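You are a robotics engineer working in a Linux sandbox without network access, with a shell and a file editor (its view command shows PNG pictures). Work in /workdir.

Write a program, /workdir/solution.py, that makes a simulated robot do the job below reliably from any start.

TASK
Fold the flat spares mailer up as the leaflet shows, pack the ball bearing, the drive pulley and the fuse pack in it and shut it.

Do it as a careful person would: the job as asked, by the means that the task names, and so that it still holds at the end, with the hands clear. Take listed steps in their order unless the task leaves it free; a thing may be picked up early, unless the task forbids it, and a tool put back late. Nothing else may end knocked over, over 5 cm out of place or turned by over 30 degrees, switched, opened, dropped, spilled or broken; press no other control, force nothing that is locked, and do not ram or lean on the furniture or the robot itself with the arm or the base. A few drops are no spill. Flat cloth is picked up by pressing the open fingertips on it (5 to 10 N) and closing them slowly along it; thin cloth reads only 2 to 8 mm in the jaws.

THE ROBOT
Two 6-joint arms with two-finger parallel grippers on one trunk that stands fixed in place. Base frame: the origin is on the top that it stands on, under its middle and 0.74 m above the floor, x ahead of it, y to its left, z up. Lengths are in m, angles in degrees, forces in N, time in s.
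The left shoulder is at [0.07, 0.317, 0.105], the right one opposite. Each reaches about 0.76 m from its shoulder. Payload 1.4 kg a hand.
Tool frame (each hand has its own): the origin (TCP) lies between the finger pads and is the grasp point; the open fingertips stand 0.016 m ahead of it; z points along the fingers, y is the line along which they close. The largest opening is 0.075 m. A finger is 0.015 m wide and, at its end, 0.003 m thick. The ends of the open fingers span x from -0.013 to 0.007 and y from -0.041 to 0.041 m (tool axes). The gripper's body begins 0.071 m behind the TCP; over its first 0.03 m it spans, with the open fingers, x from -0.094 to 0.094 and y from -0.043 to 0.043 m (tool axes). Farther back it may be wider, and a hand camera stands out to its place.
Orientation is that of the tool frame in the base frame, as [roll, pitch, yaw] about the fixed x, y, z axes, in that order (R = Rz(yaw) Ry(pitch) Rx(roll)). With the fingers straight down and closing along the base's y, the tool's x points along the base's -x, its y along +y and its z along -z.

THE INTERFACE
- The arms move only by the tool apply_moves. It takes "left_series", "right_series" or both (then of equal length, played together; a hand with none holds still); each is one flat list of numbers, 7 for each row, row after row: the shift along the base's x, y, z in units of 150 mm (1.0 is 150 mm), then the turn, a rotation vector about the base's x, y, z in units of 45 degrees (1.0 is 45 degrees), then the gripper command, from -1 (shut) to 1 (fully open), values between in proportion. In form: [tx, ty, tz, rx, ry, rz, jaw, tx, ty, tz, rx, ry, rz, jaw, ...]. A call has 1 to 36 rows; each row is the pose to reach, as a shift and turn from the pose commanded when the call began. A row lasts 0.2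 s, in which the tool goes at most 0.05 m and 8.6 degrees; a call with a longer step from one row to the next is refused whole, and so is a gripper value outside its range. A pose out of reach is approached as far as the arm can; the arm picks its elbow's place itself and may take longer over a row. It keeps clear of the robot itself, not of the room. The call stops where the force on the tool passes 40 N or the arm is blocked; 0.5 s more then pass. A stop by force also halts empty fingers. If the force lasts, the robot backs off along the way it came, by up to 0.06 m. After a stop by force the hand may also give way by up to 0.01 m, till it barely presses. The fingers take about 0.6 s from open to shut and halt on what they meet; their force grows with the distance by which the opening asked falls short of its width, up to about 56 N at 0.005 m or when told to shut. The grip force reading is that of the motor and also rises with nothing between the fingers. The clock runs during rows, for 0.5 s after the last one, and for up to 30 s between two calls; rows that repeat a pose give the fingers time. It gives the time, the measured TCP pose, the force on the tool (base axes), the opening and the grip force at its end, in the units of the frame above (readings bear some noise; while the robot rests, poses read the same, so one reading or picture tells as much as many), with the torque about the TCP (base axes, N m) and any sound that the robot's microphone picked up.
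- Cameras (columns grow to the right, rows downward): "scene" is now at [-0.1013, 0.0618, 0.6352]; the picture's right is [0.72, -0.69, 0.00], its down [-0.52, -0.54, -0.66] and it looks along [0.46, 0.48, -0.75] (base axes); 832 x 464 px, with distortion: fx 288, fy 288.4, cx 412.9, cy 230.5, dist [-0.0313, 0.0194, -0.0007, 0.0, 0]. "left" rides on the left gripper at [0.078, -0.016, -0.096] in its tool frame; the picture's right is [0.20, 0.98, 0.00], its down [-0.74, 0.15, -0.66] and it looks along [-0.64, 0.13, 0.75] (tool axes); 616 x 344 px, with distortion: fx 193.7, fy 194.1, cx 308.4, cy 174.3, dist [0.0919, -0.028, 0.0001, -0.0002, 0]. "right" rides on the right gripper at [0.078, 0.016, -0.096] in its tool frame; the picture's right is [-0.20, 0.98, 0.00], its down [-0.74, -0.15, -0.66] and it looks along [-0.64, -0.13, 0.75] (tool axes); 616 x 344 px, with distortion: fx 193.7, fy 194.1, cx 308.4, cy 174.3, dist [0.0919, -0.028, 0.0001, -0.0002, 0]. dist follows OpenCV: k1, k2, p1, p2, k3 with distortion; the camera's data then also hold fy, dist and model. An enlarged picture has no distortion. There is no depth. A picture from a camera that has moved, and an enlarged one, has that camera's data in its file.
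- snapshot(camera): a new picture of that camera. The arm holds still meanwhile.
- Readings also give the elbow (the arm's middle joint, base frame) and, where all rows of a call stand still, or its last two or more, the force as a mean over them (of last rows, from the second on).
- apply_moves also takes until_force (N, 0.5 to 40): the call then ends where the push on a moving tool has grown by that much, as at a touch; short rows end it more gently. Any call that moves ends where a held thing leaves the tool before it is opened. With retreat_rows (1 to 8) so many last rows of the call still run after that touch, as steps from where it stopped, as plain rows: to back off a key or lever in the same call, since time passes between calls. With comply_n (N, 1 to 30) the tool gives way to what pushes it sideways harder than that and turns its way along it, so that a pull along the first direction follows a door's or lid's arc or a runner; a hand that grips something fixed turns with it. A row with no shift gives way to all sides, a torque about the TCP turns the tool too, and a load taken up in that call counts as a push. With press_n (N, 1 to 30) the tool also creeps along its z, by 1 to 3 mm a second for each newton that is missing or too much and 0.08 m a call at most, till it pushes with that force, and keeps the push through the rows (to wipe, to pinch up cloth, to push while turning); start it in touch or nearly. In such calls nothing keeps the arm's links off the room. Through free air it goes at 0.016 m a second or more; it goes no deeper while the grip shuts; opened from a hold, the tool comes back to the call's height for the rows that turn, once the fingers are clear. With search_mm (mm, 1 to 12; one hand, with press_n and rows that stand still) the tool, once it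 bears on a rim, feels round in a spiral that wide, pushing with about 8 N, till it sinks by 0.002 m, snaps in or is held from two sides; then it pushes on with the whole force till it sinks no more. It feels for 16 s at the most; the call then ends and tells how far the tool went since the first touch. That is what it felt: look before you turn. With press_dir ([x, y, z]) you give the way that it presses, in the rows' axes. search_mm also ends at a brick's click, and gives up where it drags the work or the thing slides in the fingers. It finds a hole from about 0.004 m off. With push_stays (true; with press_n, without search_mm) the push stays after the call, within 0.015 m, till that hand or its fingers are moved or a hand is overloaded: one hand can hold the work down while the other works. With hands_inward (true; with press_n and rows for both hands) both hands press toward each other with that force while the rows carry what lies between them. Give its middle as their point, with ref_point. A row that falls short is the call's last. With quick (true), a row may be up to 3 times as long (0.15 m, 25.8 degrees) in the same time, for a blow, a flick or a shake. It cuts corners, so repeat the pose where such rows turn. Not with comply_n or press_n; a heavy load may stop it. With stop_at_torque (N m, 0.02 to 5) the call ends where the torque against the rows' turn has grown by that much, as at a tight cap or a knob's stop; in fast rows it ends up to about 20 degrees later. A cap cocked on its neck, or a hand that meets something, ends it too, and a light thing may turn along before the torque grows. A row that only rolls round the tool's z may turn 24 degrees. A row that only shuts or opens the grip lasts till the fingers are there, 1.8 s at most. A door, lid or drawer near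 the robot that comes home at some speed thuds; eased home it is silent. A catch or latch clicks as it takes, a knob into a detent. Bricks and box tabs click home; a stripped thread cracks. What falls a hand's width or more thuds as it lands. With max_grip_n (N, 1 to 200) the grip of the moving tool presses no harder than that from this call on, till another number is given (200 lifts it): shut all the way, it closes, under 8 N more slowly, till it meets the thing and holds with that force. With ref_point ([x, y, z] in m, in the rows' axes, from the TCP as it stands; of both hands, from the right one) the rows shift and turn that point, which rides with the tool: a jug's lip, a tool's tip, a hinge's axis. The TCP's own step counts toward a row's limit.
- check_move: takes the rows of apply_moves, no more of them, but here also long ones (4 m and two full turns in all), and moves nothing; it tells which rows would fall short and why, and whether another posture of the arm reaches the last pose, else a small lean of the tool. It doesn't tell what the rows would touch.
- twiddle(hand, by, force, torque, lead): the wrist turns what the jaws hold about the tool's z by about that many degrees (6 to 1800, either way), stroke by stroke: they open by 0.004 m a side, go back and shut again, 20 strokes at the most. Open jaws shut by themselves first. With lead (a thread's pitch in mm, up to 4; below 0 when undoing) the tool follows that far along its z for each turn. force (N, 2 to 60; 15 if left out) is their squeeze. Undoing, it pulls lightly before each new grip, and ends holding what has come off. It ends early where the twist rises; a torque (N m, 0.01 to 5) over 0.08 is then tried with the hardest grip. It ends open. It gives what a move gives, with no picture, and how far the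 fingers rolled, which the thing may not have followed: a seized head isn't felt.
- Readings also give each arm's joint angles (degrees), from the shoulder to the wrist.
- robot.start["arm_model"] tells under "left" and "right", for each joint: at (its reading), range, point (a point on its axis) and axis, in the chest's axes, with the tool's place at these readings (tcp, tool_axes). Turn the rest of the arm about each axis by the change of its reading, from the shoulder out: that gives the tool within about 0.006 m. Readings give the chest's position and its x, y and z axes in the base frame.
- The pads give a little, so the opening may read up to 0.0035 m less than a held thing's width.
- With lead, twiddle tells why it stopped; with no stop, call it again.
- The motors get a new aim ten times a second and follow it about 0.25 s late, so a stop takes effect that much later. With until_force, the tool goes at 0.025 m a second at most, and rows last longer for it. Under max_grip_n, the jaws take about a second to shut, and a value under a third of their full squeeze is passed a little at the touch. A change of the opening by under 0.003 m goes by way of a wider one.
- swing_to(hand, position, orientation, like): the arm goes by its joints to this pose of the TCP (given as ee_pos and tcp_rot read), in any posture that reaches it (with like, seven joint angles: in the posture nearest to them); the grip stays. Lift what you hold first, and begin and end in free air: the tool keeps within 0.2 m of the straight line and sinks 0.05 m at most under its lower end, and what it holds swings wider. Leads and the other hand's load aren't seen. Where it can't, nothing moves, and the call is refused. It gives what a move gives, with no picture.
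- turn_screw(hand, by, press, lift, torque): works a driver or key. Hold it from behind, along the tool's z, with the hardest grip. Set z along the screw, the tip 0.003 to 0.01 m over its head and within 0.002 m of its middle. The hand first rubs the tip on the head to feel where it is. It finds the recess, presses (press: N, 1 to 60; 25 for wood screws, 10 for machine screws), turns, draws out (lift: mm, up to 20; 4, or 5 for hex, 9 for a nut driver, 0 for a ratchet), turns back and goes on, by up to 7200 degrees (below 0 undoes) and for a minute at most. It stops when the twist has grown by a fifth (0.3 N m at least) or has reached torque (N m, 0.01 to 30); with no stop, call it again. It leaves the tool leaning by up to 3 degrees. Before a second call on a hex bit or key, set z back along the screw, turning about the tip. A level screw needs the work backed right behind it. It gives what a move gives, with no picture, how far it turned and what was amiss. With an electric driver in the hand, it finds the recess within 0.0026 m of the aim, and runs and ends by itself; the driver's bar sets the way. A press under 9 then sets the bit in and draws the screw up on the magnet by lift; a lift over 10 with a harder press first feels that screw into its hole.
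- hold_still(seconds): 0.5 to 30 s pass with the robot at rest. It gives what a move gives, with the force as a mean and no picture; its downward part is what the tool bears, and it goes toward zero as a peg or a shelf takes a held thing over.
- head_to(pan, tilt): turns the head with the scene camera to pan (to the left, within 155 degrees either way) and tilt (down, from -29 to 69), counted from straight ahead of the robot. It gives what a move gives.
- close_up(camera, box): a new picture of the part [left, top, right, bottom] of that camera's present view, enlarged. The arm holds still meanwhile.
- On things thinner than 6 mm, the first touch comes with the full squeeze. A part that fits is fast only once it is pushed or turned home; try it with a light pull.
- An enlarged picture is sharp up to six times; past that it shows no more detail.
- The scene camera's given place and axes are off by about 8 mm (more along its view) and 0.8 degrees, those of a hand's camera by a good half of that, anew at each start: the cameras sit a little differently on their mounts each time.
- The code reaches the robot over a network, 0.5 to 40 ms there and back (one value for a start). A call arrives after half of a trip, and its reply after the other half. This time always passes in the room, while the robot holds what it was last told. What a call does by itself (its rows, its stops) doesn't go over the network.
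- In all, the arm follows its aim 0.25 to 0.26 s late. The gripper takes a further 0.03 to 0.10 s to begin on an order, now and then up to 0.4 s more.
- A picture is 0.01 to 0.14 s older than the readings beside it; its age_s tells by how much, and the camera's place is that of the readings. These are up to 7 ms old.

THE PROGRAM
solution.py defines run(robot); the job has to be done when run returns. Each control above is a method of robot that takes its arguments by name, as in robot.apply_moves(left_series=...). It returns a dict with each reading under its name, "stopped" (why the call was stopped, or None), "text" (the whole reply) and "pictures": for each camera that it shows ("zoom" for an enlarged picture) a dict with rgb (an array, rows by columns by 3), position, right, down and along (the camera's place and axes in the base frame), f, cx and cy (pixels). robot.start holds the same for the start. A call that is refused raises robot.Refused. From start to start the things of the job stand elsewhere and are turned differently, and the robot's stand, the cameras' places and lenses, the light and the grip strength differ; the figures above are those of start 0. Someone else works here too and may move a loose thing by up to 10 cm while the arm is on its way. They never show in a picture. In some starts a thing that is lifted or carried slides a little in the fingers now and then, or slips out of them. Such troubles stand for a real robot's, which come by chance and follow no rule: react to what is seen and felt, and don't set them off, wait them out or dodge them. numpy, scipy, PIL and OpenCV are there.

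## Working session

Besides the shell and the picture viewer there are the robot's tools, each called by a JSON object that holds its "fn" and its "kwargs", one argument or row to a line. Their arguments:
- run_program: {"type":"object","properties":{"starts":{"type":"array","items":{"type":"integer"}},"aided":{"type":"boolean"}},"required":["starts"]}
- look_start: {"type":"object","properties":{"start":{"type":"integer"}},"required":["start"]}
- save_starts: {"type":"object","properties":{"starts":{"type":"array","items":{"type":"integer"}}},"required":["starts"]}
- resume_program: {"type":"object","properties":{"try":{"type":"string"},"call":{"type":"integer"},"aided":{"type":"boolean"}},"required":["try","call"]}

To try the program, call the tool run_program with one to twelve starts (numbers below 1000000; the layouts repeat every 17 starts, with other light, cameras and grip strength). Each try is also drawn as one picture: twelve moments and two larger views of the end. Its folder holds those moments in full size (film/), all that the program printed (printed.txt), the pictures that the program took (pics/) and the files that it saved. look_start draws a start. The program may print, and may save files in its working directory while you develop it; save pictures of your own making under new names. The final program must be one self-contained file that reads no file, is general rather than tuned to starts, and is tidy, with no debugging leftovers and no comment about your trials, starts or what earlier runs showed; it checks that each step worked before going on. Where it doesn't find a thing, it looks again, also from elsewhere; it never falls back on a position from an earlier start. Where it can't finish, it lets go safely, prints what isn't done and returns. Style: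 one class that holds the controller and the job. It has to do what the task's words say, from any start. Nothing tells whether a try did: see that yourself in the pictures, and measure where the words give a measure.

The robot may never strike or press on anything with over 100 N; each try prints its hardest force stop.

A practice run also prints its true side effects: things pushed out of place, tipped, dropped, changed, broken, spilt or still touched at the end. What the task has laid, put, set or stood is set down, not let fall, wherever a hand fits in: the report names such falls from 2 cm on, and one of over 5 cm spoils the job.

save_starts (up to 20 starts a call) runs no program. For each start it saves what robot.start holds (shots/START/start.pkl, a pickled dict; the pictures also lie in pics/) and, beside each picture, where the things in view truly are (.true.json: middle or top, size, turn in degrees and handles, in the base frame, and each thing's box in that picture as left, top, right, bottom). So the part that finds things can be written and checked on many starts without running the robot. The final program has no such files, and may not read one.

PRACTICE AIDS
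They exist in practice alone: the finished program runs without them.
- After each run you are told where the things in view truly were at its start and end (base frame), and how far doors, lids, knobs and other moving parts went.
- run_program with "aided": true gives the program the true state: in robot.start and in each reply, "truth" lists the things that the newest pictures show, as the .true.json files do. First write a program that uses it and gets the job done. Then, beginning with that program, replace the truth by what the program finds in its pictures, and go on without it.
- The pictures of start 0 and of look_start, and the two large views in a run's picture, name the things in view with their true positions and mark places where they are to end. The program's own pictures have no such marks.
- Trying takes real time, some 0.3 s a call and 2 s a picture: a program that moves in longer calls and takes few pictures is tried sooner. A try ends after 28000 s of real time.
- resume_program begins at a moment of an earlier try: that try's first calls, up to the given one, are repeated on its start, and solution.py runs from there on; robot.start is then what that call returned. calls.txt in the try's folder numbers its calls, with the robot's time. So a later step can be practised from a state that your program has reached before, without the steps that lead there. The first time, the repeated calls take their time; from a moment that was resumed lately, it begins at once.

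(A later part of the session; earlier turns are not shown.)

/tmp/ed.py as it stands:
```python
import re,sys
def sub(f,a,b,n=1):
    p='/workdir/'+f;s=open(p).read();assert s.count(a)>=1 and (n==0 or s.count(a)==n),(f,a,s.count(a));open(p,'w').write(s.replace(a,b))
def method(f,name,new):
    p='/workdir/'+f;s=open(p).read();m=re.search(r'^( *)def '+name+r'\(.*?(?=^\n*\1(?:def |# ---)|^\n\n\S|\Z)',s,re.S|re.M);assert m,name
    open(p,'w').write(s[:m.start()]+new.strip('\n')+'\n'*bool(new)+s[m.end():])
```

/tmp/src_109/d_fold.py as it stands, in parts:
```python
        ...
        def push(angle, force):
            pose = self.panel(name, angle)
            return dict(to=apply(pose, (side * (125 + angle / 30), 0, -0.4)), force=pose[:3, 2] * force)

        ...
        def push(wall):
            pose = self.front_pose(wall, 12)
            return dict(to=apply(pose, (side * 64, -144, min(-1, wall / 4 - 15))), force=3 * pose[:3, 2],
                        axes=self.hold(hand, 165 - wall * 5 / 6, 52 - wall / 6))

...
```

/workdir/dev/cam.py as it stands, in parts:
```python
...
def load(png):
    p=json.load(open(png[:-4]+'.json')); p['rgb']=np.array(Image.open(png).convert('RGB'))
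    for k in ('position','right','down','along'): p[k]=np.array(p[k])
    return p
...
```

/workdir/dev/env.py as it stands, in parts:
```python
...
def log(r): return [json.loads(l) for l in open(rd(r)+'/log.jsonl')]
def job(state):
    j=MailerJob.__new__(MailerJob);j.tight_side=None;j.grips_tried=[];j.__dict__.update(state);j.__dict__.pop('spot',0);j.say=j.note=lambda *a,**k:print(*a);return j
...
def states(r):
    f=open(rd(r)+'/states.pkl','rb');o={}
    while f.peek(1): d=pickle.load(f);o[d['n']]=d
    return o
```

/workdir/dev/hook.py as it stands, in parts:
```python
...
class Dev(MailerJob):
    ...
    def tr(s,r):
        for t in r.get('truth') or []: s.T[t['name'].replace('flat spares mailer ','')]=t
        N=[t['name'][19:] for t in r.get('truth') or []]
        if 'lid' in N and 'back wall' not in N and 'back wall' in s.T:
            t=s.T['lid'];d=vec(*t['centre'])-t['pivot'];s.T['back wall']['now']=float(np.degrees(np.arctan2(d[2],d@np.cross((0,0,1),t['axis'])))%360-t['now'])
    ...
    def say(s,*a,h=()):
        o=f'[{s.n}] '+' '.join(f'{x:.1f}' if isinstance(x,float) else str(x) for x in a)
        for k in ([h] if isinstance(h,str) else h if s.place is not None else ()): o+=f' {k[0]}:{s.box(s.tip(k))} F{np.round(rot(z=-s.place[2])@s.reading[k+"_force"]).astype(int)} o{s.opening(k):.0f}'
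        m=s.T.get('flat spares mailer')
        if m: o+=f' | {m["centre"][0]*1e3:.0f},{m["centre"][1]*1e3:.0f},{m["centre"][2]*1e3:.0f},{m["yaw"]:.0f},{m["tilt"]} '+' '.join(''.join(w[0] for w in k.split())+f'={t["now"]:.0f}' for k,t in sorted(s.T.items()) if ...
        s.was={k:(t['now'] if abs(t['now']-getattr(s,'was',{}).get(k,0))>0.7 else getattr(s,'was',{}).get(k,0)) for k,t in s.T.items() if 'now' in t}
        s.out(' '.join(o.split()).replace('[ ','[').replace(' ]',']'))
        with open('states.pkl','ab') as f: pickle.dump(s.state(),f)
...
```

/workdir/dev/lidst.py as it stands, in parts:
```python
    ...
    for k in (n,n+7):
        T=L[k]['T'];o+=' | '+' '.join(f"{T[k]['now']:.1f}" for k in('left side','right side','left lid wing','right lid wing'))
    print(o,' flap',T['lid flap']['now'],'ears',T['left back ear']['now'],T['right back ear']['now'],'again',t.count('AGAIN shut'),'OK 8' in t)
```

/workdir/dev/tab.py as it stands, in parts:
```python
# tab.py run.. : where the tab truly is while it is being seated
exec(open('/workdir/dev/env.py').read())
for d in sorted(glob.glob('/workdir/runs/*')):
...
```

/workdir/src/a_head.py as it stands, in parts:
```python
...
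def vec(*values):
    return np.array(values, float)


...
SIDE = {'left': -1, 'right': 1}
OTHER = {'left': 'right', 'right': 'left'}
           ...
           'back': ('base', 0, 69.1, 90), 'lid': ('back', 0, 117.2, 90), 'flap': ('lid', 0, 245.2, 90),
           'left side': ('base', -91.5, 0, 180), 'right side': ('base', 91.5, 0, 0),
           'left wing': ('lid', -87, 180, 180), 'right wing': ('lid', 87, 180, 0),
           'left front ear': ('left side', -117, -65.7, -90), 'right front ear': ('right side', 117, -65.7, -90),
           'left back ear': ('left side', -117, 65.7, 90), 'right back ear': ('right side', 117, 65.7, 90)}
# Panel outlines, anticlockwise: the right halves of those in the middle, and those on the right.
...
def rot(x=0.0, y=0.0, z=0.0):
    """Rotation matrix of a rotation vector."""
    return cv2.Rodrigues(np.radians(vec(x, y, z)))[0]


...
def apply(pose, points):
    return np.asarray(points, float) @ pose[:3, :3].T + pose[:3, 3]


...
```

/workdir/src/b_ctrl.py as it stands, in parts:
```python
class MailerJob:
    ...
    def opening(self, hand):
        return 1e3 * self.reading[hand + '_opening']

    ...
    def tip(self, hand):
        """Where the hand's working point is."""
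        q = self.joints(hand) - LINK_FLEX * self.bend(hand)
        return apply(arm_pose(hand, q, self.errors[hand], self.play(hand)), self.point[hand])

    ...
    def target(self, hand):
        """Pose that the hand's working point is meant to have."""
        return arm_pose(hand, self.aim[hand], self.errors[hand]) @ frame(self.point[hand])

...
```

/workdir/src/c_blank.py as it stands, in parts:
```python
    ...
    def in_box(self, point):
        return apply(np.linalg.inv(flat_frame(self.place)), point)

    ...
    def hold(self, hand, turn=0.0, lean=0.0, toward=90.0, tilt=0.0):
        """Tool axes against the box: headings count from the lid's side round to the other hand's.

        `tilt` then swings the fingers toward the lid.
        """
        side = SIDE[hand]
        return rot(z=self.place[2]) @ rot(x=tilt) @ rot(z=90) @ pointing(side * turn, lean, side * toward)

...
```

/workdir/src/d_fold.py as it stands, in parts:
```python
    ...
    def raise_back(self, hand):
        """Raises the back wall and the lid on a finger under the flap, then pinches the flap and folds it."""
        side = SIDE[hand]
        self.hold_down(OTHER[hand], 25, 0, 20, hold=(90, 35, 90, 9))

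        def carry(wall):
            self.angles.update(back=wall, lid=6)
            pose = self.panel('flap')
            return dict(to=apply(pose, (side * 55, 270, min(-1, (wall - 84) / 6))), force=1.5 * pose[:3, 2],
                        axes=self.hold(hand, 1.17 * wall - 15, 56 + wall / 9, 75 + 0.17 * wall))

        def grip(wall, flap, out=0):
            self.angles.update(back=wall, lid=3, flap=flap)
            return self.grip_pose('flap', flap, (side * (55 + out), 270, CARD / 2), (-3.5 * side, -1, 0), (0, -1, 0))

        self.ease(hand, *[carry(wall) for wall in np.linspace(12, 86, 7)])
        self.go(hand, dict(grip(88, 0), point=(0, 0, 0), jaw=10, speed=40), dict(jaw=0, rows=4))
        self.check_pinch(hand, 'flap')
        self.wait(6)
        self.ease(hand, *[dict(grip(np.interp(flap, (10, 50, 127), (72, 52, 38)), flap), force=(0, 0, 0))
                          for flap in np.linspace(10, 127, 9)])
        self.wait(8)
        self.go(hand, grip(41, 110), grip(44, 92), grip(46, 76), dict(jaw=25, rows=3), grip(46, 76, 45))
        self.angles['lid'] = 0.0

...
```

```bash
cd /workdir; cat > /tmp/t2.py <<'E'
exec(open('/workdir/dev/env.py').read())
r='111_start1105'
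for l in log(r):
    if 203<=l['n']<=219 and 'left_tcp_rot' in l['r']:
        T=l['T']
        print(l['n'],*[f"{k}:{T[k]['now']}{[round(1e3*c) for c in T[k]['centre']]}".replace(' ','') for k in('left side','right side','left lid wing','right lid wing','back wall','left back ear','right back ear')],T['flat spares mailer']['tilt'])
E
python3 /tmp/t2.py; cat dev/env.py; cat dev/mk.py; head -c 1500 runs/109_start1105/calls.txt
```

```text
204 leftside:89.5[279,114,26] rightside:89.6[264,-68,26] leftlidwing:88.9[435,97,78] rightlidwing:89.7[420,-77,79] backwall:33.1[360,16,15] leftbackear:92.4[341,82,26] rightbackear:91.6[331,-47,26] 0
205 leftside:89.2[279,116,26] rightside:89.6[264,-66,37] leftlidwing:88.9[435,102,79] rightlidwing:89.7[420,-77,79] backwall:33.1[360,17,20] leftbackear:92.4[341,84,27] rightbackear:91.6[331,-45,35] 4
206 leftside:89.2[279,117,25] rightside:89.6[264,-66,37] leftlidwing:88.9[435,102,79] rightlidwing:89.7[421,-70,92] backwall:33.1[361,17,22] leftbackear:92.4[341,85,28] rightbackear:91.6[331,-44,37] 4
207 leftside:89.2[279,117,25] rightside:89.6[264,-66,37] leftlidwing:88.9[435,102,79] rightlidwing:89.7[409,-68,104] backwall:41.3[359,18,25] leftbackear:92.4[341,85,28] rightbackear:91.6[331,-44,38] 4
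208 leftside:89.2[279,117,25] rightside:89.6[264,-66,37] leftlidwing:88.9[435,102,79] rightlidwing:89.7[377,-63,123] backwall:58.2[353,19,29] leftbackear:92.4[342,85,28] rightbackear:91.6[331,-44,38] 5
209 leftside:89.2[279,117,25] rightside:89.6[264,-65,40] leftlidwing:88.9[435,102,79] rightlidwing:89.7[340,-59,131] backwall:76.102343602584[353,19,29] leftbackear:92.4[342,85,28] rightbackear:91.6[331,-44,38] 5
210 leftside:89.2[279,117,25] rightside:89.6[263,-65,41] leftlidwing:88.9[318,116,112] rightlidwing:89.7[303,-57,127] backwall:90.38323629396234[353,19,29] leftbackear:92.4[342,85,28] rightbackear:91.6[330,-44,39] 5
211 leftside:89.2[279,117,25] rightside:89.6[262,-65,42] leftlidwing:88.9[305,117,104] rightlidwing:89.7[289,-55,120] backwall:90.23430773008613[353,19,29] leftbackear:92.4[342,85,28] rightbackear:91.6[330,-44,40] 5
212 leftside:89.2[279,116,25] rightside:89.6[259,-65,44] leftlidwing:88.9[295,117,95] rightlidwing:89.7[276,-56,112] backwall:91.24959454586633[353,19,29] leftbackear:92.4[342,85,28] rightbackear:91.6[330,-44,40] 6
213 leftside:89.2[279,116,25] rightside:89.6[254,-64,50] leftlidwing:88.9[294,119,92] rightlidwing:89.7[269,-53,115] backwall:90.24635474073872[353,19,29] leftbackear:92.4[342,85,28] rightbackear:91.6[330,-44,40] 8
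214 leftside:91.6[280,117,26] rightside:89.6[234,-60,28] leftlidwing:88.9[292,111,92] rightlidwing:89.7[248,-58,94] backwall:91.20982120143915[353,19,29] leftbackear:92.4[342,85,28] rightbackear:91.6[330,-44,40] 1
215 leftside:91.6[280,117,26] rightside:89.6[231,-59,26] leftlidwing:88.9[290,110,88] rightlidwing:89.7[243,-58,88] backwall:90.22299820310158[353,19,29] leftbackear:92.4[342,85,28] rightbackear:91.6[330,-44,40] 0
216 leftside:91.6[281,117,26] rightside:89.6[223,-57,26] leftlidwing:88.9[298,107,98] rightlidwing:89.7[243,-58,98] backwall:90.44371254444738[353,19,29] leftbackear:92.4[342,85,28] rightbackear:91.6[294,-51,26] 0
217 leftside:91.6[281,117,26] rightside:89.6[224,-57,26] leftlidwing:88.9[299,107,94] rightlidwing:90.1[244,-58,94] backwall:85.68476416988617[353,19,29] leftbackear:92.4[342,85,28] rightbackear:91.6[294,-51,26] 0
218 leftside:91.6[281,117,26] rightside:89.6[224,-57,26] leftlidwing:88.9[305,105,91] rightlidwing:90.6[251,-60,91] backwall:75.81308625280647[353,19,29] leftbackear:92.4[342,85,28] rightbackear:91.6[295,-51,26] 0
219 leftside:91.6[276,134,26] rightside:89.6[229,-42,26] leftlidwing:88.9[304,123,94] rightlidwing:91.1[259,-45,94] backwall:75.28765867765642[353,19,29] leftbackear:92.4[342,85,28] rightbackear:91.6[299,-33,26] 0
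import pickle,json,time,sys,glob
exec(''.join(open(f).read() for f in sorted(glob.glob('/workdir/src/[a-y]_*.py'))))
np.set_printoptions(precision=1,suppress=True,linewidth=200)
def rd(r): return glob.glob(f'/workdir/runs/{r}*')[0]
def log(r): return [json.loads(l) for l in open(rd(r)+'/log.jsonl')]
def job(state):
    j=MailerJob.__new__(MailerJob);j.tight_side=None;j.grips_tried=[];j.__dict__.update(state);j.__dict__.pop('spot',0);j.say=j.note=lambda *a,**k:print(*a);return j
def view(r,n):
    v=pickle.load(open(rd(r)+f'/v{n:03d}.pkl','rb'));v['rgb']=cv2.imread(rd(r)+f'/v{n:03d}.png')[...,::-1].astype(np.float32);return v,job(v['state'])
def states(r):
    f=open(rd(r)+'/states.pkl','rb');o={}
    while f.peek(1): d=pickle.load(f);o[d['n']]=d
    return o
import sys,glob,pickle,zlib,base64,os
# mk.py exp.py [run call]
s=''.join(open(f).read() for f in sorted(glob.glob('/workdir/src/[a-y]_*.py')));st=None
if len(sys.argv)>2:
    f=open(glob.glob(f'/workdir/runs/{sys.argv[2]}*')[0]+'/states.pkl','rb')
    while f.peek(1):
        d=pickle.load(f)
        if d['n']==int(sys.argv[3]): st=base64.b64encode(zlib.compress(pickle.dumps(d))).decode()
    assert st
open('/workdir/solution.py','w').write(s+open('/workdir/dev/hook.py').read()+open(sys.argv[1]).read()+f'\nFIRST={int(os.environ.get("FROM",0))}\nQUIET={bool(os.environ.get("Q"))}\nSTATE={st!r}\n')
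1 2.6 s apply_moves
2 3.4 s swing_to
3 6.5 s apply_moves
4 7.3 s swing_to
5 8.7 s head_to
6 8.7 s snapshot
7 8.8 s snapshot
8 9.7 s close_up
9 10.4 s close_up
10 10.9 s close_up
11 12.6 s head_to
12 12.7 s snapshot
13 13.1 s close_up
14 15.4 s head_to
15 15.5 s snapshot
16 19.2 s apply_moves
17 21.4 s head_to
18 21.4 s snapshot
19 25.5 s apply_moves
20 29.3 s apply_moves
21 31.5 s head_to
22 31.5 s snapshot
23 35.6 s apply_moves
24 37.3 s head_to
25 37.4 s snapshot
26 37.8 s check_move
27 37.9 s check_move
28 43.2 s apply_moves
29 44.2 s apply_moves
30 45.5 s apply_moves
31 45.6 s snapshot
32 47.0 s apply_moves
33 47.0 s snapshot
34 48.4 s apply_moves
35 48.4 s snapshot
36 48.5 s snapshot
37 48.9 s snapshot
38 50.6 s apply_moves
39 51.5 s apply_moves
40 52.5 s apply_moves
41 53.4 s apply_moves
42 53.5 s snapshot
43 55.4 s apply_moves
44 57.1 s apply_moves
45 58.7 s apply_moves
46 64.5 s apply_moves
47 64.8 s check_move
48 64.8 s check_move
49 68.0 s apply_moves
50 69.1 s apply_moves
51 70.0 s apply_moves
52 70.9 s apply_moves
53 72.3 s apply_moves
54 72.3 s snapshot
55 73.7 s apply_moves
56 73.7 s snapshot
57 75.1 s apply_moves
58 75.2 s snapshot
59 75.2 s snapshot
60 75.7 s snapshot
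61 77.5 s apply_moves
62 78.5 s apply_moves
63 79.4 s apply_moves
64 79.5 s snapshot
65 80.9 s apply_moves
66 83.5 s apply_moves
67 84.8 s apply_moves
68 85.0 s check_move
69 85.1 s check_move
70 85.2 s check_move
71 85.3 s check_move
72 85.5 s check_move
73 85.5 s check_move
74 85.7 s check_move
```

```bash
cd /workdir; cat > /tmp/t3.py <<'E'
exec(open('/workdir/dev/env.py').read())
import re
for d in sorted(glob.glob('/workdir/runs/084_*')+glob.glob('/workdir/runs/089_*')+glob.glob('/workdir/runs/102_*')+glob.glob('/workdir/runs/088_*')):
    try: say=open(d+'/say.txt').read()
    except: continue
    m=re.findall(r'\[(\d+)\] low',say)
    if not m: continue
    n=int(m[0]);o=''
    for l in log(d.split('/')[-1]+'/'):
        if n-24<=l['n']<=n-8 and 'left_tcp_rot' in l['r'] and l['T']:
            T=l['T'];b=T['flat spares mailer']
            if l['n'] in(n-24,n-21,n-17,n-15,n-14,n-13,n-12,n-9): o+=f" {T['lid']['now']:.0f}/{b['yaw']:.0f}/{b['tilt']}"
    print(d[14:],o,T['left side']['now'],T['right side']['now'])
E
python3 /tmp/t3.py
```

```text
Traceback (most recent call last):
  File "/tmp/t3.py", line 9, in <module>
    for l in log(d.split('/')[-1]+'/'):
             ~~~^^^^^^^^^^^^^^^^^^^^^^
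  File "<string>", line 5, in log
NotADirectoryError: [Errno 20] Not a directory: '/workdir/runs/084_start13/v390.png/log.jsonl'
```

```bash
cd /workdir; sed -i "s|for l in log(d.split('/')\[-1\]+'/'):|for l in map(json.loads,open(d+'/log.jsonl')):|" /tmp/t3.py; python3 /tmp/t3.py
```

```text
084_start13  -1/-88/0 10/-88/0 32/-89/0 42/-89/0 52/-89/0 59/-89/0 64/-89/0 90.4 88.9
084_start14  -1/-92/0 10/-92/0 32/-93/0 43/-93/0 51/-93/0 60/-93/0 63/-93/0 89.8 88.9
084_start28  -1/-92/0 10/-92/0 32/-93/0 42/-93/0 51/-93/0 59/-93/0 62/-93/0 90.0 89.5
084_start35  -1/-94/0 10/-94/0 31/-95/0 41/-95/0 50/-95/0 58/-95/0 64/-96/0 89.4 88.9
084_start41  -1/-89/0 10/-90/0 30/-91/0 42/-91/0 50/-91/0 58/-91/0 64/-91/0 89.1 89.7
084_start44  -1/-89/0 10/-90/0 30/-90/0 42/-90/0 51/-91/0 59/-91/0 64/-91/0 89.4 89.9
084_start5  -1/-92/0 10/-92/0 31/-93/0 43/-93/0 52/-93/0 59/-93/0 63/-93/0 90.2 89.9
088_start63  -1/-82/0 10/-82/0 32/-82/0 45/-82/0 53/-82/0 60/-82/0 61/-81/0 89.3 88.9
089_start12  -1/-81/0 10/-81/0 36/-81/0 45/-80/0 54/-80/0 61/-80/0 62/-79/0 89.3 89.7
089_start46  -1/-82/0 9/-82/0 34/-82/0 46/-82/0 54/-82/0 60/-82/0 62/-81/0 89.0 88.8
089_start51  -1/-95/1 10/-95/1 32/-95/1 42/-96/1 50/-96/0 59/-96/0 64/-97/0 88.7 89.6
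089_start52  -1/-88/0 10/-88/0 31/-89/0 42/-89/0 50/-89/0 58/-89/0 64/-89/0 89.0 90.2
089_start53  -1/-93/1 10/-93/2 34/-94/2 42/-94/1 49/-95/0 59/-95/0 63/-95/0 88.7 89.0
089_start54  -1/-95/1 10/-95/1 32/-96/2 43/-96/1 50/-97/0 59/-97/0 62/-97/0 88.6 88.9
089_start57  -1/-92/0 6/-92/0 27/-92/0 37/-93/0 47/-93/0 56/-93/0 63/-93/0 88.7 89.2
089_start58  -1/-92/1 10/-93/2 32/-94/2 42/-94/1 49/-95/0 58/-95/0 65/-96/0 88.7 89.3
089_start62  -1/-86/2 9/-86/2 31/-86/2 41/-87/2 48/-87/0 56/-87/0 64/-88/0 88.8 90.1
089_start66  -1/-90/0 11/-90/0 31/-91/0 42/-91/0 51/-91/0 59/-91/0 65/-92/0 88.8 89.2
089_start67  -1/-86/1 10/-86/1 32/-87/1 41/-88/0 50/-88/0 58/-88/0 64/-88/0 88.8 88.9
102_start1013  -1/-90/1 10/-90/1 28/-91/1 40/-92/0 49/-92/0 57/-92/0 62/-92/0 89.4 89.6
102_start1074  -2/-90/0 10/-90/0 32/-90/0 42/-90/0 52/-90/0 60/-90/0 62/-91/0 89.3 89.4
102_start1083  -1/-82/1 11/-82/0 33/-81/0 46/-81/0 54/-81/0 59/-81/0 63/-80/0 89.2 89.2
```

```bash
cd /workdir; cat > /tmp/t4.py <<'E'
exec(open('/workdir/dev/env.py').read())
import re
for d in sorted(glob.glob('/workdir/runs/089_*')+glob.glob('/workdir/runs/102_*')+glob.glob('/workdir/runs/088_*')+glob.glob('/workdir/runs/111_*')):
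    try: say=open(d+'/say.txt').read()
    except: continue
    m=re.findall(r'\[(\d+)\] low',say)
    if not m: continue
    n=int(m[0]);o=''
    f=open(d+'/states.pkl','rb')
    while f.peek(1):
        s=pickle.load(f)
        if s['n']==n: break
    j=job(s);h=j.tight_side or 'left';sd=SIDE[h]
    for l in map(json.loads,open(d+'/log.jsonl')):
        if l['n'] in(n-23,n-22,n-21,n-20,n-14) and 'left_tcp_rot' in l['r'] and l['T']:
            T=l['T'];b=T['flat spares mailer'];j.reading=l['r']
            for k in('aim','command','way','force'): setattr(j,k,{a:np.array(v) for a,v in l[k].items()})
            j.point[h]=vec(0,-6*sd,-14);p=j.in_box(j.tip(h));F=rot(z=-j.place[2])@l['r'][h+'_force']
            o+=f" |{l['n']-n} x{p[0]*sd:.1f} z{p[2]:.0f} F{-sd*F[0]:.0f} t{b['tilt']} s{T[h+' side']['now']}"
    print(d[14:],h[0],o)
E
python3 /tmp/t4.py
```

```text
088_start63 r  |-23 x90.1 z50 F-2 t0 s91.1 |-22 x93.8 z51 F7 t0 s89.2 |-21 x93.3 z51 F7 t0 s88.9 |-20 x93.4 z51 F6 t0 s88.9 |-14 x93.7 z51 F6 t0 s88.9
089_start12 r  |-23 x90.7 z50 F-1 t0 s91.6 |-22 x93.1 z50 F7 t0 s91.2 |-21 x92.5 z50 F5 t0 s90.6 |-20 x92.6 z50 F4 t0 s90.5 |-14 x92.9 z50 F4 t0 s90.3
089_start46 r  |-23 x91.0 z49 F0 t0 s90.2 |-22 x94.3 z49 F8 t0 s88.8 |-21 x93.4 z49 F8 t0 s88.8 |-20 x93.5 z49 F7 t0 s88.8 |-14 x93.9 z49 F6 t0 s88.8
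089_start51 l  |-23 x90.8 z48 F2 t0 s89.4 |-22 x94.9 z48 F7 t1 s88.8 |-21 x94.1 z48 F6 t1 s88.7 |-20 x94.3 z48 F6 t1 s88.7 |-14 x94.8 z48 F6 t1 s88.7
089_start52 l  |-23 x91.9 z48 F-1 t0 s90.2 |-22 x94.7 z48 F5 t0 s89.9 |-21 x93.7 z48 F4 t0 s89.6 |-20 x93.8 z48 F3 t0 s89.6 |-14 x94.0 z48 F4 t0 s89.4
089_start53 l  |-23 x90.3 z49 F2 t0 s89.2 |-22 x94.1 z49 F6 t1 s88.8 |-21 x93.1 z49 F7 t1 s88.7 |-20 x93.1 z49 F7 t1 s88.7 |-14 x93.7 z49 F6 t1 s88.6
089_start54 l  |-23 x90.3 z47 F-2 t0 s89.4 |-22 x94.4 z48 F7 t1 s88.7 |-21 x93.6 z48 F7 t1 s88.6 |-20 x93.8 z48 F6 t1 s88.6 |-14 x94.6 z48 F6 t1 s88.6
089_start57 l  |-23 x89.9 z47 F-2 t0 s90.2 |-22 x94.3 z47 F7 t0 s88.8 |-21 x93.0 z47 F5 t0 s88.7 |-20 x93.1 z47 F5 t0 s88.7 |-14 x93.7 z47 F5 t0 s88.6
089_start58 l  |-23 x90.3 z48 F0 t0 s89.4 |-22 x94.9 z49 F6 t1 s88.8 |-21 x93.8 z49 F6 t1 s88.7 |-20 x93.8 z49 F6 t1 s88.7 |-14 x94.6 z48 F6 t1 s88.7
089_start62 l  |-23 x89.8 z48 F-1 t0 s89.5 |-22 x94.1 z49 F6 t2 s88.8 |-21 x93.6 z49 F6 t2 s88.8 |-20 x93.6 z49 F5 t2 s88.8 |-14 x94.0 z49 F6 t2 s88.7
089_start66 l  |-23 x91.1 z47 F1 t0 s91.5 |-22 x94.4 z48 F6 t0 s90.3 |-21 x94.1 z48 F5 t0 s89.3 |-20 x94.3 z48 F5 t0 s89.1 |-14 x94.8 z48 F5 t0 s88.8
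089_start67 l  |-23 x91.1 z47 F-1 t0 s89.7 |-22 x95.4 z48 F6 t1 s88.8 |-21 x94.5 z48 F6 t1 s88.8 |-20 x94.6 z48 F5 t1 s88.8 |-14 x94.9 z48 F6 t0 s88.7
102_start1013 l  |-23 x90.7 z47 F-0 t0 s90.2 |-22 x94.3 z48 F6 t1 s89.4 |-21 x93.3 z48 F4 t1 s89.3 |-20 x93.5 z48 F6 t1 s89.3 |-14 x94.4 z48 F5 t0 s89.3
102_start1074 l  |-23 x90.0 z46 F-1 t0 s90.6 |-22 x93.7 z47 F7 t0 s89.3 |-21 x92.8 z47 F7 t0 s89.3 |-20 x93.0 z47 F6 t0 s89.3 |-14 x93.5 z47 F6 t0 s89.3
102_start1083 r  |-23 x91.6 z48 F-0 t0 s90.7 |-22 x95.4 z48 F8 t1 s89.2 |-21 x95.0 z49 F8 t1 s89.1 |-20 x95.2 z49 F7 t1 s89.1 |-14 x95.4 z49 F6 t0 s89.1
111_start1105 l  |-23 x89.8 z48 F1 t0 s89.5 |-22 x95.7 z48 F8 t4 s89.2 |-21 x95.3 z48 F6 t4 s89.2 |-20 x95.5 z48 F7 t4 s89.2 |-14 x98.7 z48 F1 t8 s89.2
```

```bash
cd /workdir; cat > /tmp/t5.py <<'E'
exec(open('/workdir/dev/env.py').read())
import re
for d in sorted(sum([glob.glob(f'/workdir/runs/{r}_*') for r in('084','086','087','088','089','102','111')],[])):
    try: say=open(d+'/say.txt').read()
    except: continue
    m=re.findall(r'\[(\d+)\] low',say)
    if not m: continue
    n=int(m[0]);o=''
    f=open(d+'/states.pkl','rb')
    while f.peek(1):
        s=pickle.load(f)
        if s['n']==n: break
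    j=job(s);h=OTHER[j.tight_side or 'left'];sd=SIDE[h]
    for l in map(json.loads,open(d+'/log.jsonl')):
        if l['n'] in(n-14,n-13,n-12,n-11,n-8) and 'left_tcp_rot' in l['r'] and l['T']:
            T=l['T'];b=T['flat spares mailer'];j.reading=l['r']
            for k in('aim','command','way','force'): setattr(j,k,{a:np.array(v) for a,v in l[k].items()})
            j.point[h]=vec(0,0,0);R=rot(z=-j.place[2]);p=R@(j.tip(h)-j.target(h)[:3,3]);F=R@l['r'][h+'_force']
            o+=f" |L{T['lid']['now']:.0f} {p[0]*sd:.0f},{p[1]:.0f},{p[2]:.0f} F{F[0]*sd:.0f},{F[1]:.0f},{F[2]:.0f}"
    print(d[14:],h[0],o)
E
python3 /tmp/t5.py; cat src/a_track.py
```

```text
084_start13 r  |L42 1,-4,-5 F2,-3,-3 |L52 -1,-3,-5 F3,-2,-2 |L59 3,-2,-4 F-2,7,4 |L63 6,-5,-4 F-3,3,3 |L64 3,-9,-3 F-0,3,4
084_start14 r  |L43 3,-6,-5 F3,-1,-3 |L51 1,-6,-3 F4,-2,-1 |L60 4,-4,-3 F-3,5,4 |L62 6,-6,-3 F-3,0,4 |L64 3,-9,-1 F-2,3,4
084_start28 r  |L42 2,-5,-7 F4,-2,-3 |L51 0,-4,-5 F5,-1,-2 |L59 2,-4,-3 F-2,6,4 |L62 5,-5,-3 F-5,2,5 |L63 2,-9,-0 F-3,3,4
084_start35 r  |L41 3,-5,-6 F4,-2,-2 |L50 1,-4,-4 F4,-2,-2 |L58 3,-4,-2 F-3,5,4 |L61 6,-7,-2 F-2,1,4 |L65 4,-12,-3 F-2,2,4
084_start41 r  |L42 3,-4,-7 F4,-3,-2 |L50 1,-3,-4 F4,-2,-2 |L58 3,-3,-3 F-3,6,3 |L63 7,-6,-4 F-4,1,4 |L65 4,-10,-3 F-2,2,4
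084_start44 r  |L42 2,-6,-5 F4,-3,-3 |L51 0,-5,-4 F3,-2,-2 |L59 2,-4,-3 F-2,6,4 |L63 6,-7,-4 F-2,1,4 |L64 4,-11,-3 F-1,3,4
084_start5 r  |L43 3,-4,-7 F3,-2,-3 |L52 1,-4,-6 F4,-3,-2 |L59 3,-3,-2 F-2,6,4 |L63 5,-6,-3 F-4,2,5 |L64 1,-7,-1 F-1,3,4
086_start20 r  |L42 2,-6,-6 F4,-3,-3 |L50 -0,-5,-3 F4,-4,-2 |L59 2,-5,-2 F-2,6,3 |L62 5,-7,-2 F-4,1,4 |L64 2,-10,-2 F-3,3,5
086_start34 r  |L40 3,-4,-6 F5,-0,-2 |L49 0,-3,-5 F4,-2,-3 |L57 3,-2,-2 F-2,5,3 |L62 5,-6,-4 F-4,-1,4 |L64 2,-10,-2 F-3,2,4
086_start36 r  |L42 2,-5,-6 F4,-3,-3 |L52 -0,-6,-5 F5,-3,-3 |L59 3,-3,-3 F-2,6,3 |L63 6,-7,-4 F-4,0,5 |L65 3,-8,-3 F-1,2,4
086_start37 r  |L42 2,-4,-7 F5,-2,-3 |L50 0,-3,-5 F5,-2,-2 |L58 3,-4,-2 F-3,5,4 |L62 5,-5,-3 F-3,2,5 |L63 1,-7,-0 F-1,2,3
086_start40 r  |L41 2,-4,-8 F4,-1,-3 |L50 -0,-4,-5 F4,-2,-2 |L59 2,-3,-4 F-2,5,3 |L62 4,-6,-4 F-4,3,4 |L63 1,-10,-2 F-2,2,3
086_start44 r  |L51 0,-4,-4 F3,-3,-2 |L59 3,-3,-3 F-1,6,4 |L62 6,-7,-4 F-3,4,5 |L62 3,-10,-3 F-1,3,6 |L64 2,-9,-2 F-2,1,3
087_start61 r  |L42 2,-5,-7 F3,-2,-3 |L51 1,-4,-5 F4,-3,-3 |L59 3,-3,-3 F-3,6,3 |L63 5,-6,-4 F-4,1,5 |L64 2,-10,-2 F-1,2,3
088_start63 l  |L45 1,-5,-7 F3,-1,-4 |L53 1,-4,-5 F4,1,-2 |L60 4,-3,-2 F-2,3,4 |L61 4,-4,-0 F-3,-1,6 |L63 -1,-6,2 F-3,2,4
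089_start12 l  |L45 2,-6,-6 F3,0,-3 |L54 1,-3,-6 F3,1,-2 |L61 4,-4,-3 F-2,4,5 |L62 4,-4,-1 F-4,-0,6 |L63 0,-6,1 F-2,1,5
089_start46 l  |L46 2,-7,-7 F3,0,-3 |L54 2,-5,-5 F3,1,-3 |L60 4,-4,-2 F-2,5,5 |L61 5,-4,-0 F-3,1,7 |L62 -0,-4,1 F-1,0,4
089_start51 r  |L42 2,-3,-6 F4,-1,-3 |L50 0,-3,-4 F4,-1,-3 |L59 3,-3,-4 F-2,5,3 |L64 6,-6,-5 F-4,1,5 |L65 2,-10,-2 F-2,2,4
089_start52 r  |L42 1,-4,-5 F4,-3,-2 |L50 -1,-4,-2 F4,-3,-2 |L58 2,-5,0 F-2,7,3 |L61 5,-5,-1 F-4,3,3 |L67 2,-10,-3 F-3,3,4
089_start53 r  |L42 1,-3,-6 F4,-2,-4 |L49 0,-2,-3 F4,-3,-2 |L59 3,-3,-3 F-3,6,4 |L63 6,-6,-5 F-4,1,5 |L64 2,-9,-2 F-3,2,5
089_start54 r  |L43 1,-5,-6 F4,-2,-1 |L50 -1,-3,-4 F4,-2,-2 |L59 2,-3,-3 F-3,6,4 |L62 4,-6,-3 F-5,2,5 |L65 0,-8,-1 F-3,1,3
089_start57 r  |L37 2,-4,-5 F4,-2,-3 |L47 -1,-4,-3 F4,-2,-2 |L56 2,-3,-3 F-3,6,4 |L62 4,-8,-4 F-4,2,4 |L64 1,-13,-3 F-2,2,5
089_start58 r  |L42 2,-4,-6 F3,-2,-3 |L49 0,-3,-5 F5,-2,-2 |L58 3,-3,-3 F-2,6,3 |L62 6,-7,-4 F-6,2,4 |L66 3,-11,-3 F-3,3,4
089_start62 r  |L41 2,-4,-5 F3,-3,-3 |L48 -0,-4,-4 F4,-4,-3 |L56 3,-4,-2 F-2,7,5 |L60 5,-9,-3 F-5,1,5 |L65 4,-13,-5 F-2,3,4
089_start66 r  |L42 1,-4,-6 F3,-2,-3 |L51 -1,-3,-4 F3,-3,-2 |L59 1,-3,-2 F-2,6,3 |L63 4,-6,-3 F-3,1,4 |L66 2,-10,-3 F-2,2,4
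089_start67 r  |L41 2,-3,-6 F3,-3,-2 |L50 -1,-3,-4 F3,-3,-1 |L58 2,-3,-2 F-2,7,4 |L63 5,-7,-4 F-4,4,5 |L65 3,-11,-3 F-1,3,4
102_start1013 r  |L40 3,-4,-6 F3,-2,-4 |L49 1,-4,-4 F4,-3,-2 |L57 3,-4,-2 F-3,6,4 |L62 6,-7,-4 F-4,-1,4 |L63 3,-11,-2 F-2,1,4
102_start1074 r  |L42 1,-4,-6 F3,-3,-4 |L52 -1,-4,-5 F3,-2,-3 |L60 1,-4,-3 F-2,7,4 |L61 3,-5,-2 F-4,-0,6 |L63 -0,-9,1 F-2,1,4
102_start1083 l  |L46 2,-6,-8 F3,1,-3 |L54 1,-5,-6 F4,-0,-2 |L59 3,-3,-2 F-3,4,5 |L62 4,-5,-2 F-4,-2,4 |L64 -0,-7,1 F-1,1,5
111_start1105 r  |L36 2,5,5 F10,-1,1 |L37 15,-2,-3 F10,-1,1 |L41 15,0,1 F2,4,7 |L30 18,5,9 F4,-1,13 |L48 5,12,17 F2,0,8
def panel_edges(name):
    """Points and directions along a panel's cut edges, in the flat blank."""
    points, directions = along_polygon(np.array([(x, y, CARD / 2) for x, y in PANELS[name]]), 4)
    cut = np.ones(len(points), bool)
    for child, (parent, x, y, outward) in CREASES.items():
        if name in (child, parent):
            cut &= abs((points - (x, y, 0)) @ rot(z=outward)[:, 0]) > 0.8
    if name == 'base':
        return points, directions, cut, np.zeros(len(points), bool)
    _, x, y, outward = CREASES[name]
    return points, directions, cut, abs((points - (x, y, 0)) @ rot(z=outward)[:, 0]) < 0.8


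EDGES = {name: panel_edges(name) for name in PANELS}
HULLS = {name: ConvexHull(corners).equations for name, corners in PANELS.items()}


def mailer_edges(angles, eye, hide=True):
    """The mailer's edges as seen from `eye`, in the box frame: points, directions and which are in sight."""
    poses = {name: folding(name, angles) for name in PANELS}
    eyes = {name: (eye - pose[:3, 3]) @ pose[:3, :3] for name, pose in poses.items()}
    parts = []
    for name, (points, directions, cut, crease) in EDGES.items():
        outward, angle = directions @ rot(z=90), angles.get(name, 0)
        shows_cut = ((eyes[name] - points) * outward).sum(1, keepdims=True) > 0
        face = np.where(shows_cut | crease[:, None], 0, vec(0, 0, np.sign(eyes[name][2]) * CARD / 2))
        shows_crease = (name in MIDDLE_PANELS and angle > 30
                        and min(unit(eyes[panel])[2] for panel in (name, CREASES[name][0])) < -0.3)
        parts.append((apply(poses[name], points + face), directions @ poses[name][:3, :3].T,
                      cut | crease & shows_crease, np.full(len(points), name)))
    points, directions, seen, owners = map(np.concatenate, zip(*parts))
    for name, pose in poses.items() if hide else ():
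        local = (points - pose[:3, 3]) @ pose[:3, :3]
        depth = (CARD / 2 - local[:, 2]) * np.sign(eyes[name][2])
        crossing = local + (eyes[name] - local) * (depth / (abs(depth) + abs(eyes[name][2])))[:, None]
        inside = (crossing[:, :2] @ HULLS[name][:, :2].T + HULLS[name][:, 2]).max(1) < 0
        seen &= ~(inside & (depth > 0.3) & (owners != name))
    return points, directions, seen


def edge_maps(view):
    """How clearly the picture shows an edge, from 0 to 1, for eight headings of its normal."""
    light = np.log(cv2.GaussianBlur(view['rgb'], (0, 0), 1) + 25)
    light = np.dstack([light.mean(-1), 1.5 * (light[..., 0] - light[..., 2])])
    down, right = np.gradient(light, axis=(0, 1))
    power = np.array([cv2.GaussianBlur(((right * np.cos(a) + down * np.sin(a)) ** 2).sum(-1), (0, 0), 1.3)
                      for a in np.arange(8) * np.pi / 8])
    return (power / (power + max(10 * np.median(power), 3e-4))).astype(np.float32), power


def normal_bins(normals):
    return np.round(np.arctan2(normals[:, 1], normals[:, 0]) * 8 / np.pi).astype(int) % 8


def fit_mailer(view, place, angles, ranges, slide=36):
    """Fits the part-folded mailer's place and creases to a picture.

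    The creases in `ranges` are searched between their bounds, the others are only trimmed. Gives
    the weight of the evidence, the share of the edges that the picture bears out, the place and the angles.
    """
    sharp, power = edge_maps(view)
    ridges = sharp * power / (maximum_filter(power, (1, 7, 7)) + 1e-9)
    size = vec(*sharp.shape[:0:-1]) - 1

    def edges_in_view(place, angles):
        camera = np.linalg.inv(flat_frame(place)) @ view['pose']
        points, directions, seen = mailer_edges(angles, camera[:3, 3])
        pixels, normals = edge_normals(view, points, directions, camera)
        weights = seen * in_picture(view, pixels) * norm(project(view, points + directions, camera) - pixels)
        return points, pixels, normals, weights

    def support(pixels, normals, weights):
        columns, rows = np.moveaxis(np.round(pixels.clip(0, size)).astype(int), -1, 0)
        return (soft[normal_bins(normals), rows, columns] - 0.2) @ weights

    def best_place(place, angles, slide, step):
        points, _, normals, weights = edges_in_view(place, angles)
        used, steps = weights > 0, np.arange(-slide, slide + 0.1, step)
        shifts = np.array([(x, y, 0) for x in steps for y in steps])
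        scores = np.array([support(project(view, apply(flat_frame(place + (0, 0, turn)), points[used])
                                           + shifts[:, None]), normals[used], weights[used]) for turn in steps / 2.5])
        turn, shift = np.unravel_index(scores.argmax(), scores.shape)
        return place + shifts[shift] + (0, 0, steps[turn] / 2.5)

    angles = {**angles, **{name: np.clip(angles[name], *bounds) for name, bounds in ranges.items()}}
    for reach, step in ((slide, 4), (6, 1.5)):
        soft = gaussian_filter(ridges, (0, 0.6 * step, 0.6 * step))
        place = best_place(place, angles, reach, step)
        for name, (low, high) in ranges.items():
            angles[name] = max(np.arange(low, high + 0.1, 2.5),
                               key=lambda angle: support(*edges_in_view(place, {**angles, name: angle})[1:]))

    first = x = np.append(place, list(angles.values()))
    spread = np.append((20, 20, 10), [4 + np.ptp(ranges.get(name, 0)) / 5 for name in angles])
    for reach in (6, 4, 3):
        _, pixels, normals, weights = edges_in_view(x[:3], dict(zip(angles, x[3:])))
        offsets = np.arange(-reach, reach + 0.1, 0.25)
        line = pixels[:, None] + offsets[:, None] * normals[:, None]
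        where = [normal_bins(normals)[:, None] + 0 * offsets, line[..., 1], line[..., 0]]
        peaks = map_coordinates(power, where, order=1).argmax(1)
        clear = map_coordinates(sharp, where, order=1).max(1)
        good = (weights > 0) & (clear > 0.35) & (abs(offsets[peaks]) < reach)
        edges = pixels + offsets[peaks, None] * normals
        eye = apply(np.linalg.inv(flat_frame(x)), view['pose'][:3, 3])

        def misfit(x):
            points = apply(flat_frame(x), mailer_edges(dict(zip(angles, x[3:])), eye, hide=False)[0])
            gaps = ((project(view, points) - edges) * normals).sum(1) * np.sqrt(weights) * clear
            return np.append(gaps[good], 2 * (x - first) / spread)

        x = least_squares(misfit, x, loss='soft_l1', x_scale=spread, max_nfev=4).x
    evidence = weights @ (clear * np.exp(-offsets[peaks] ** 2 / 8) - 0.45)
    return evidence, weights @ (clear > 0.4) / (weights.sum() + 1e-6), x[:3], dict(zip(angles, x[3:]))
```

```bash
cd /workdir; cat > /tmp/t6.py <<'E'
exec(open('/workdir/dev/env.py').read())
import re
for d in ['/workdir/runs/'+r for r in('111_start1105','089_start62','089_start58','102_start1074','089_start46')]:
    say=open(d+'/say.txt').read()
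    n=int(re.findall(r'\[(\d+)\] low',say)[0]);print(d)
    f=open(d+'/states.pkl','rb')
    while f.peek(1):
        s=pickle.load(f)
        if s['n']==n: break
    j=job(s);h=OTHER[j.tight_side or 'left'];sd=SIDE[h]
    for l in map(json.loads,open(d+'/log.jsonl')):
        if n-17<=l['n']<=n-12 and 'left_tcp_rot' in l['r'] and l['T']:
            T=l['T'];j.reading=l['r']
            for k in('aim','command','way','force'): setattr(j,k,{a:np.array(v) for a,v in l[k].items()})
            B=lambda p:j.in_box(apply(j.link,1e3*vec(*p))).round()
            fl=T['lid flap'];tipf=2*vec(*fl['centre'])-fl['pivot']
            o=[]
            for y in(39,-39): j.point[h]=vec(0,y*sd,0);o.append(j.in_box(j.tip(h)).round())
            print(' ',l['n']-n,'lid',T['lid']['now'],'flap',fl['now'],'hinge',B(fl['pivot']),'tip',B(tipf),'near',o[0],'far',o[1],'o',round(j.opening(h)),l['r'][h+'_grip_force'])
print(j.hold('right',90,35).round(2),j.place)
E
python3 /tmp/t6.py; grep -n "def hold\b" -A12 src/*.py;  grep -n "def pointing" -A8 src/*.py
```

```text
/workdir/runs/111_start1105
  -17 lid 9.9 flap 74.2 hinge [-14.  44. 182.] tip [-15.   6. 186.] near [ 57. -21. 136.] far [ 56.  57. 134.] o 73 0.6
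  -16 lid 22.3 flap 74.2 hinge [-15.  18. 175.] tip [-16. -22. 171.] near [ 55. -36. 131.] far [ 55.  42. 131.] o 73 1.0
  -15 lid 33.4 flap 73.7 hinge [-15.  -6. 164.] tip [-14. -42. 152.] near [ 54. -50. 126.] far [ 55.  28. 126.] o 73 1.9
  -14 lid 36.4 flap 72.6 hinge [-19. -13. 162.] tip [-21. -50. 150.] near [ 53. -58. 125.] far [ 52.  20. 128.] o 74 3.1
  -13 lid 37.0 flap 72.9 hinge [ -7. -24. 152.] tip [-13. -61. 138.] near [ 64. -77. 107.] far [ 61.   1. 108.] o 74 3.5
  -12 lid 40.6 flap 72.7 hinge [ -7. -31. 146.] tip [-14. -66. 130.] near [ 63. -82.  98.] far [ 62.  -4. 103.] o 74 4.8
/workdir/runs/089_start62
  -17 lid 8.7 flap 74.5 hinge [ -7.  42. 179.] tip [ -6.   2. 185.] near [ 56. -25. 138.] far [ 55.  53. 134.] o 74 0.5
  -16 lid 19.2 flap 74.5 hinge [ -7.  19. 174.] tip [ -6. -21. 170.] near [ 55. -40. 132.] far [ 55.  38. 131.] o 74 1.2
  -15 lid 30.8 flap 74.5 hinge [ -6.  -5. 162.] tip [ -7. -43. 152.] near [ 55. -54. 126.] far [ 55.  25. 124.] o 74 1.3
  -14 lid 40.7 flap 74.5 hinge [ -4. -24. 148.] tip [ -5. -60. 132.] near [ 52. -67. 117.] far [ 52.  11. 115.] o 74 1.5
  -13 lid 47.7 flap 74.5 hinge [ -2. -36. 135.] tip [ -3. -70. 113.] near [ 48. -79. 108.] far [ 48.  -0. 107.] o 74 0.2
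  -12 lid 56.3 flap 74.5 hinge [ -2. -48. 120.] tip [ -3. -78.  94.] near [ 51. -87.  96.] far [50. -9. 98.] o 74 0.6
/workdir/runs/089_start58
  -17 lid 9.9 flap 72.8 hinge [ -7.  44. 178.] tip [ -5.   6. 184.] near [ 57. -22. 136.] far [ 56.  56. 134.] o 75 0.1
  -16 lid 21.6 flap 72.8 hinge [ -6.  19. 171.] tip [ -6. -21. 167.] near [ 55. -39. 131.] far [ 54.  39. 130.] o 75 0.1
  -15 lid 31.6 flap 72.8 hinge [ -5.  -2. 161.] tip [ -5. -40. 151.] near [ 54. -53. 125.] far [ 54.  26. 124.] o 75 0.0
  -14 lid 42.4 flap 72.8 hinge [ -4. -23. 145.] tip [ -5. -57. 129.] near [ 52. -67. 115.] far [ 52.  11. 114.] o 75 0.1
  -13 lid 49.1 flap 72.8 hinge [ -2. -34. 132.] tip [ -4. -66. 112.] near [ 48. -78. 107.] far [ 48.   0. 106.] o 75 0.0
  -12 lid 58.1 flap 72.8 hinge [ -2. -46. 116.] tip [ -5. -74.  90.] near [ 51. -86.  95.] far [51. -8. 97.] o 75 0.0
/workdir/runs/102_start1074
  -17 lid 10.2 flap 73.7 hinge [ -2.  45. 176.] tip [ -2.   7. 180.] near [ 57. -24. 136.] far [ 57.  54. 134.] o 73 0.4
  -16 lid 22.5 flap 73.7 hinge [ -1.  19. 168.] tip [ -2. -21. 164.] near [ 55. -42. 131.] far [ 55.  36. 129.] o 73 1.5
  -15 lid 32.3 flap 73.7 hinge [ -0.  -1. 157.] tip [ -3. -39. 145.] near [ 55. -54. 123.] far [ 55.  24. 122.] o 73 0.9
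  -14 lid 42.2 flap 73.7 hinge [ -2. -19. 143.] tip [ -2. -53. 127.] near [ 51. -68. 116.] far [ 50.  10. 115.] o 73 1.0
  -13 lid 51.9 flap 73.7 hinge [ -2. -33. 128.] tip [ -2. -65. 104.] near [ 47. -79. 107.] far [ 47.  -1. 106.] o 73 0.6
  -12 lid 59.5 flap 73.7 hinge [ -2. -43. 113.] tip [ -2. -71.  87.] near [ 49. -87.  95.] far [49. -8. 97.] o 73 0.9
/workdir/runs/089_start46
  -17 lid 9.0 flap 73.7 hinge [  0.  47. 176.] tip [  1.   8. 180.] near [-58. -23. 139.] far [-56.  55. 137.] o 74 1.3
  -16 lid 22.6 flap 73.7 hinge [  0.  17. 167.] tip [  1. -21. 163.] near [-55. -43. 133.] far [-54.  36. 132.] o 74 1.0
  -15 lid 33.8 flap 73.7 hinge [  0.  -5. 155.] tip [ -0. -41. 143.] near [-55. -57. 126.] far [-53.  21. 124.] o 74 0.8
  -14 lid 45.6 flap 73.7 hinge [  1. -25. 138.] tip [  0. -59. 118.] near [-53. -70. 115.] far [-52.   8. 113.] o 74 0.8
  -13 lid 54.0 flap 73.7 hinge [  0. -37. 124.] tip [  2. -68. 100.] near [-51. -80. 106.] far [-50.  -2. 105.] o 74 0.8
  -12 lid 60.2 flap 73.7 hinge [  1. -44. 112.] tip [  1. -72.  84.] near [-52. -87.  96.] far [-51.  -8.  99.] o 74 0.2
[[ 0.1 -1.  -0.1]
 [-0.8 -0.1  0.6]
 [-0.6  0.  -0.8]] [210.   35.7 -82.1]
src/c_blank.py:13:    def hold(self, hand, turn=0.0, lean=0.0, toward=90.0, tilt=0.0):
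src/c_blank.py-14-        """Tool axes against the box: headings count from the lid's side round to the other hand's.
src/c_blank.py-15-
src/c_blank.py-16-        `tilt` then swings the fingers toward the lid.
src/c_blank.py-17-        """
src/c_blank.py-18-        side = SIDE[hand]
src/c_blank.py-19-        return rot(z=self.place[2]) @ rot(x=tilt) @ rot(z=90) @ pointing(side * turn, lean, side * toward)
src/c_blank.py-20-
src/c_blank.py-21-    def arms_offset(self):
src/c_blank.py-22-        """How far the place where the head sees the hands at work lies from where their motors tell."""
src/c_blank.py-23-        spot = vec(*WORK_SPOT[:2], 20)
src/c_blank.py-24-        return np.mean([spot - forward(hand, self.solve(hand, spot, pointing(0, 20, 90 * SIDE[hand])))[:3, 3]
src/c_blank.py-25-                        for hand in HANDS], 0) * (1, 1, 0)
src/a_head.py:144:def pointing(turn=0.0, lean=0.0, toward=0.0):
src/a_head.py-145-    """Tool axes: fingers down and turned about the vertical, then leant to point toward a heading."""
src/a_head.py-146-    return rot(z=toward) @ rot(y=-lean) @ rot(z=turn - toward) @ np.diag([-1.0, 1, -1])
src/a_head.py-147-
src/a_head.py-148-
src/a_head.py-149-def folding(panel, angles):
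src/a_head.py-150-    """Takes a panel's points from the flat blank to where they are with the creases at these angles."""
src/a_head.py-151-    if panel == 'base':
src/a_head.py-152-        return np.eye(4)
```

```bash
cd /workdir
python3 - <<'E'
exec(open('/workdir/dev/ed.py').read())
print(open('/workdir/dev/ed.py').read())
E
```

```text
import re,sys
def sub(f,a,b,n=1):
    p='/workdir/'+('' if '/' in f else 'src/')+f;s=open(p).read();assert s.count(a)>=1 and (n==0 or s.count(a)==n),(f,a,s.count(a));open(p,'w').write(s.replace(a,b))
def method(f,name,new):
    p='/workdir/'+('' if '/' in f else 'src/')+f;s=open(p).read();m=re.search(r'^( *)def '+name+r'\(.*?(?=^\n*\1(?:def |# ---)|^\n\n\S|\Z)',s,re.S|re.M);assert m,name
    open(p,'w').write(s[:m.start()]+new.strip('\n')+'\n'*bool(new)+s[m.end():])
```

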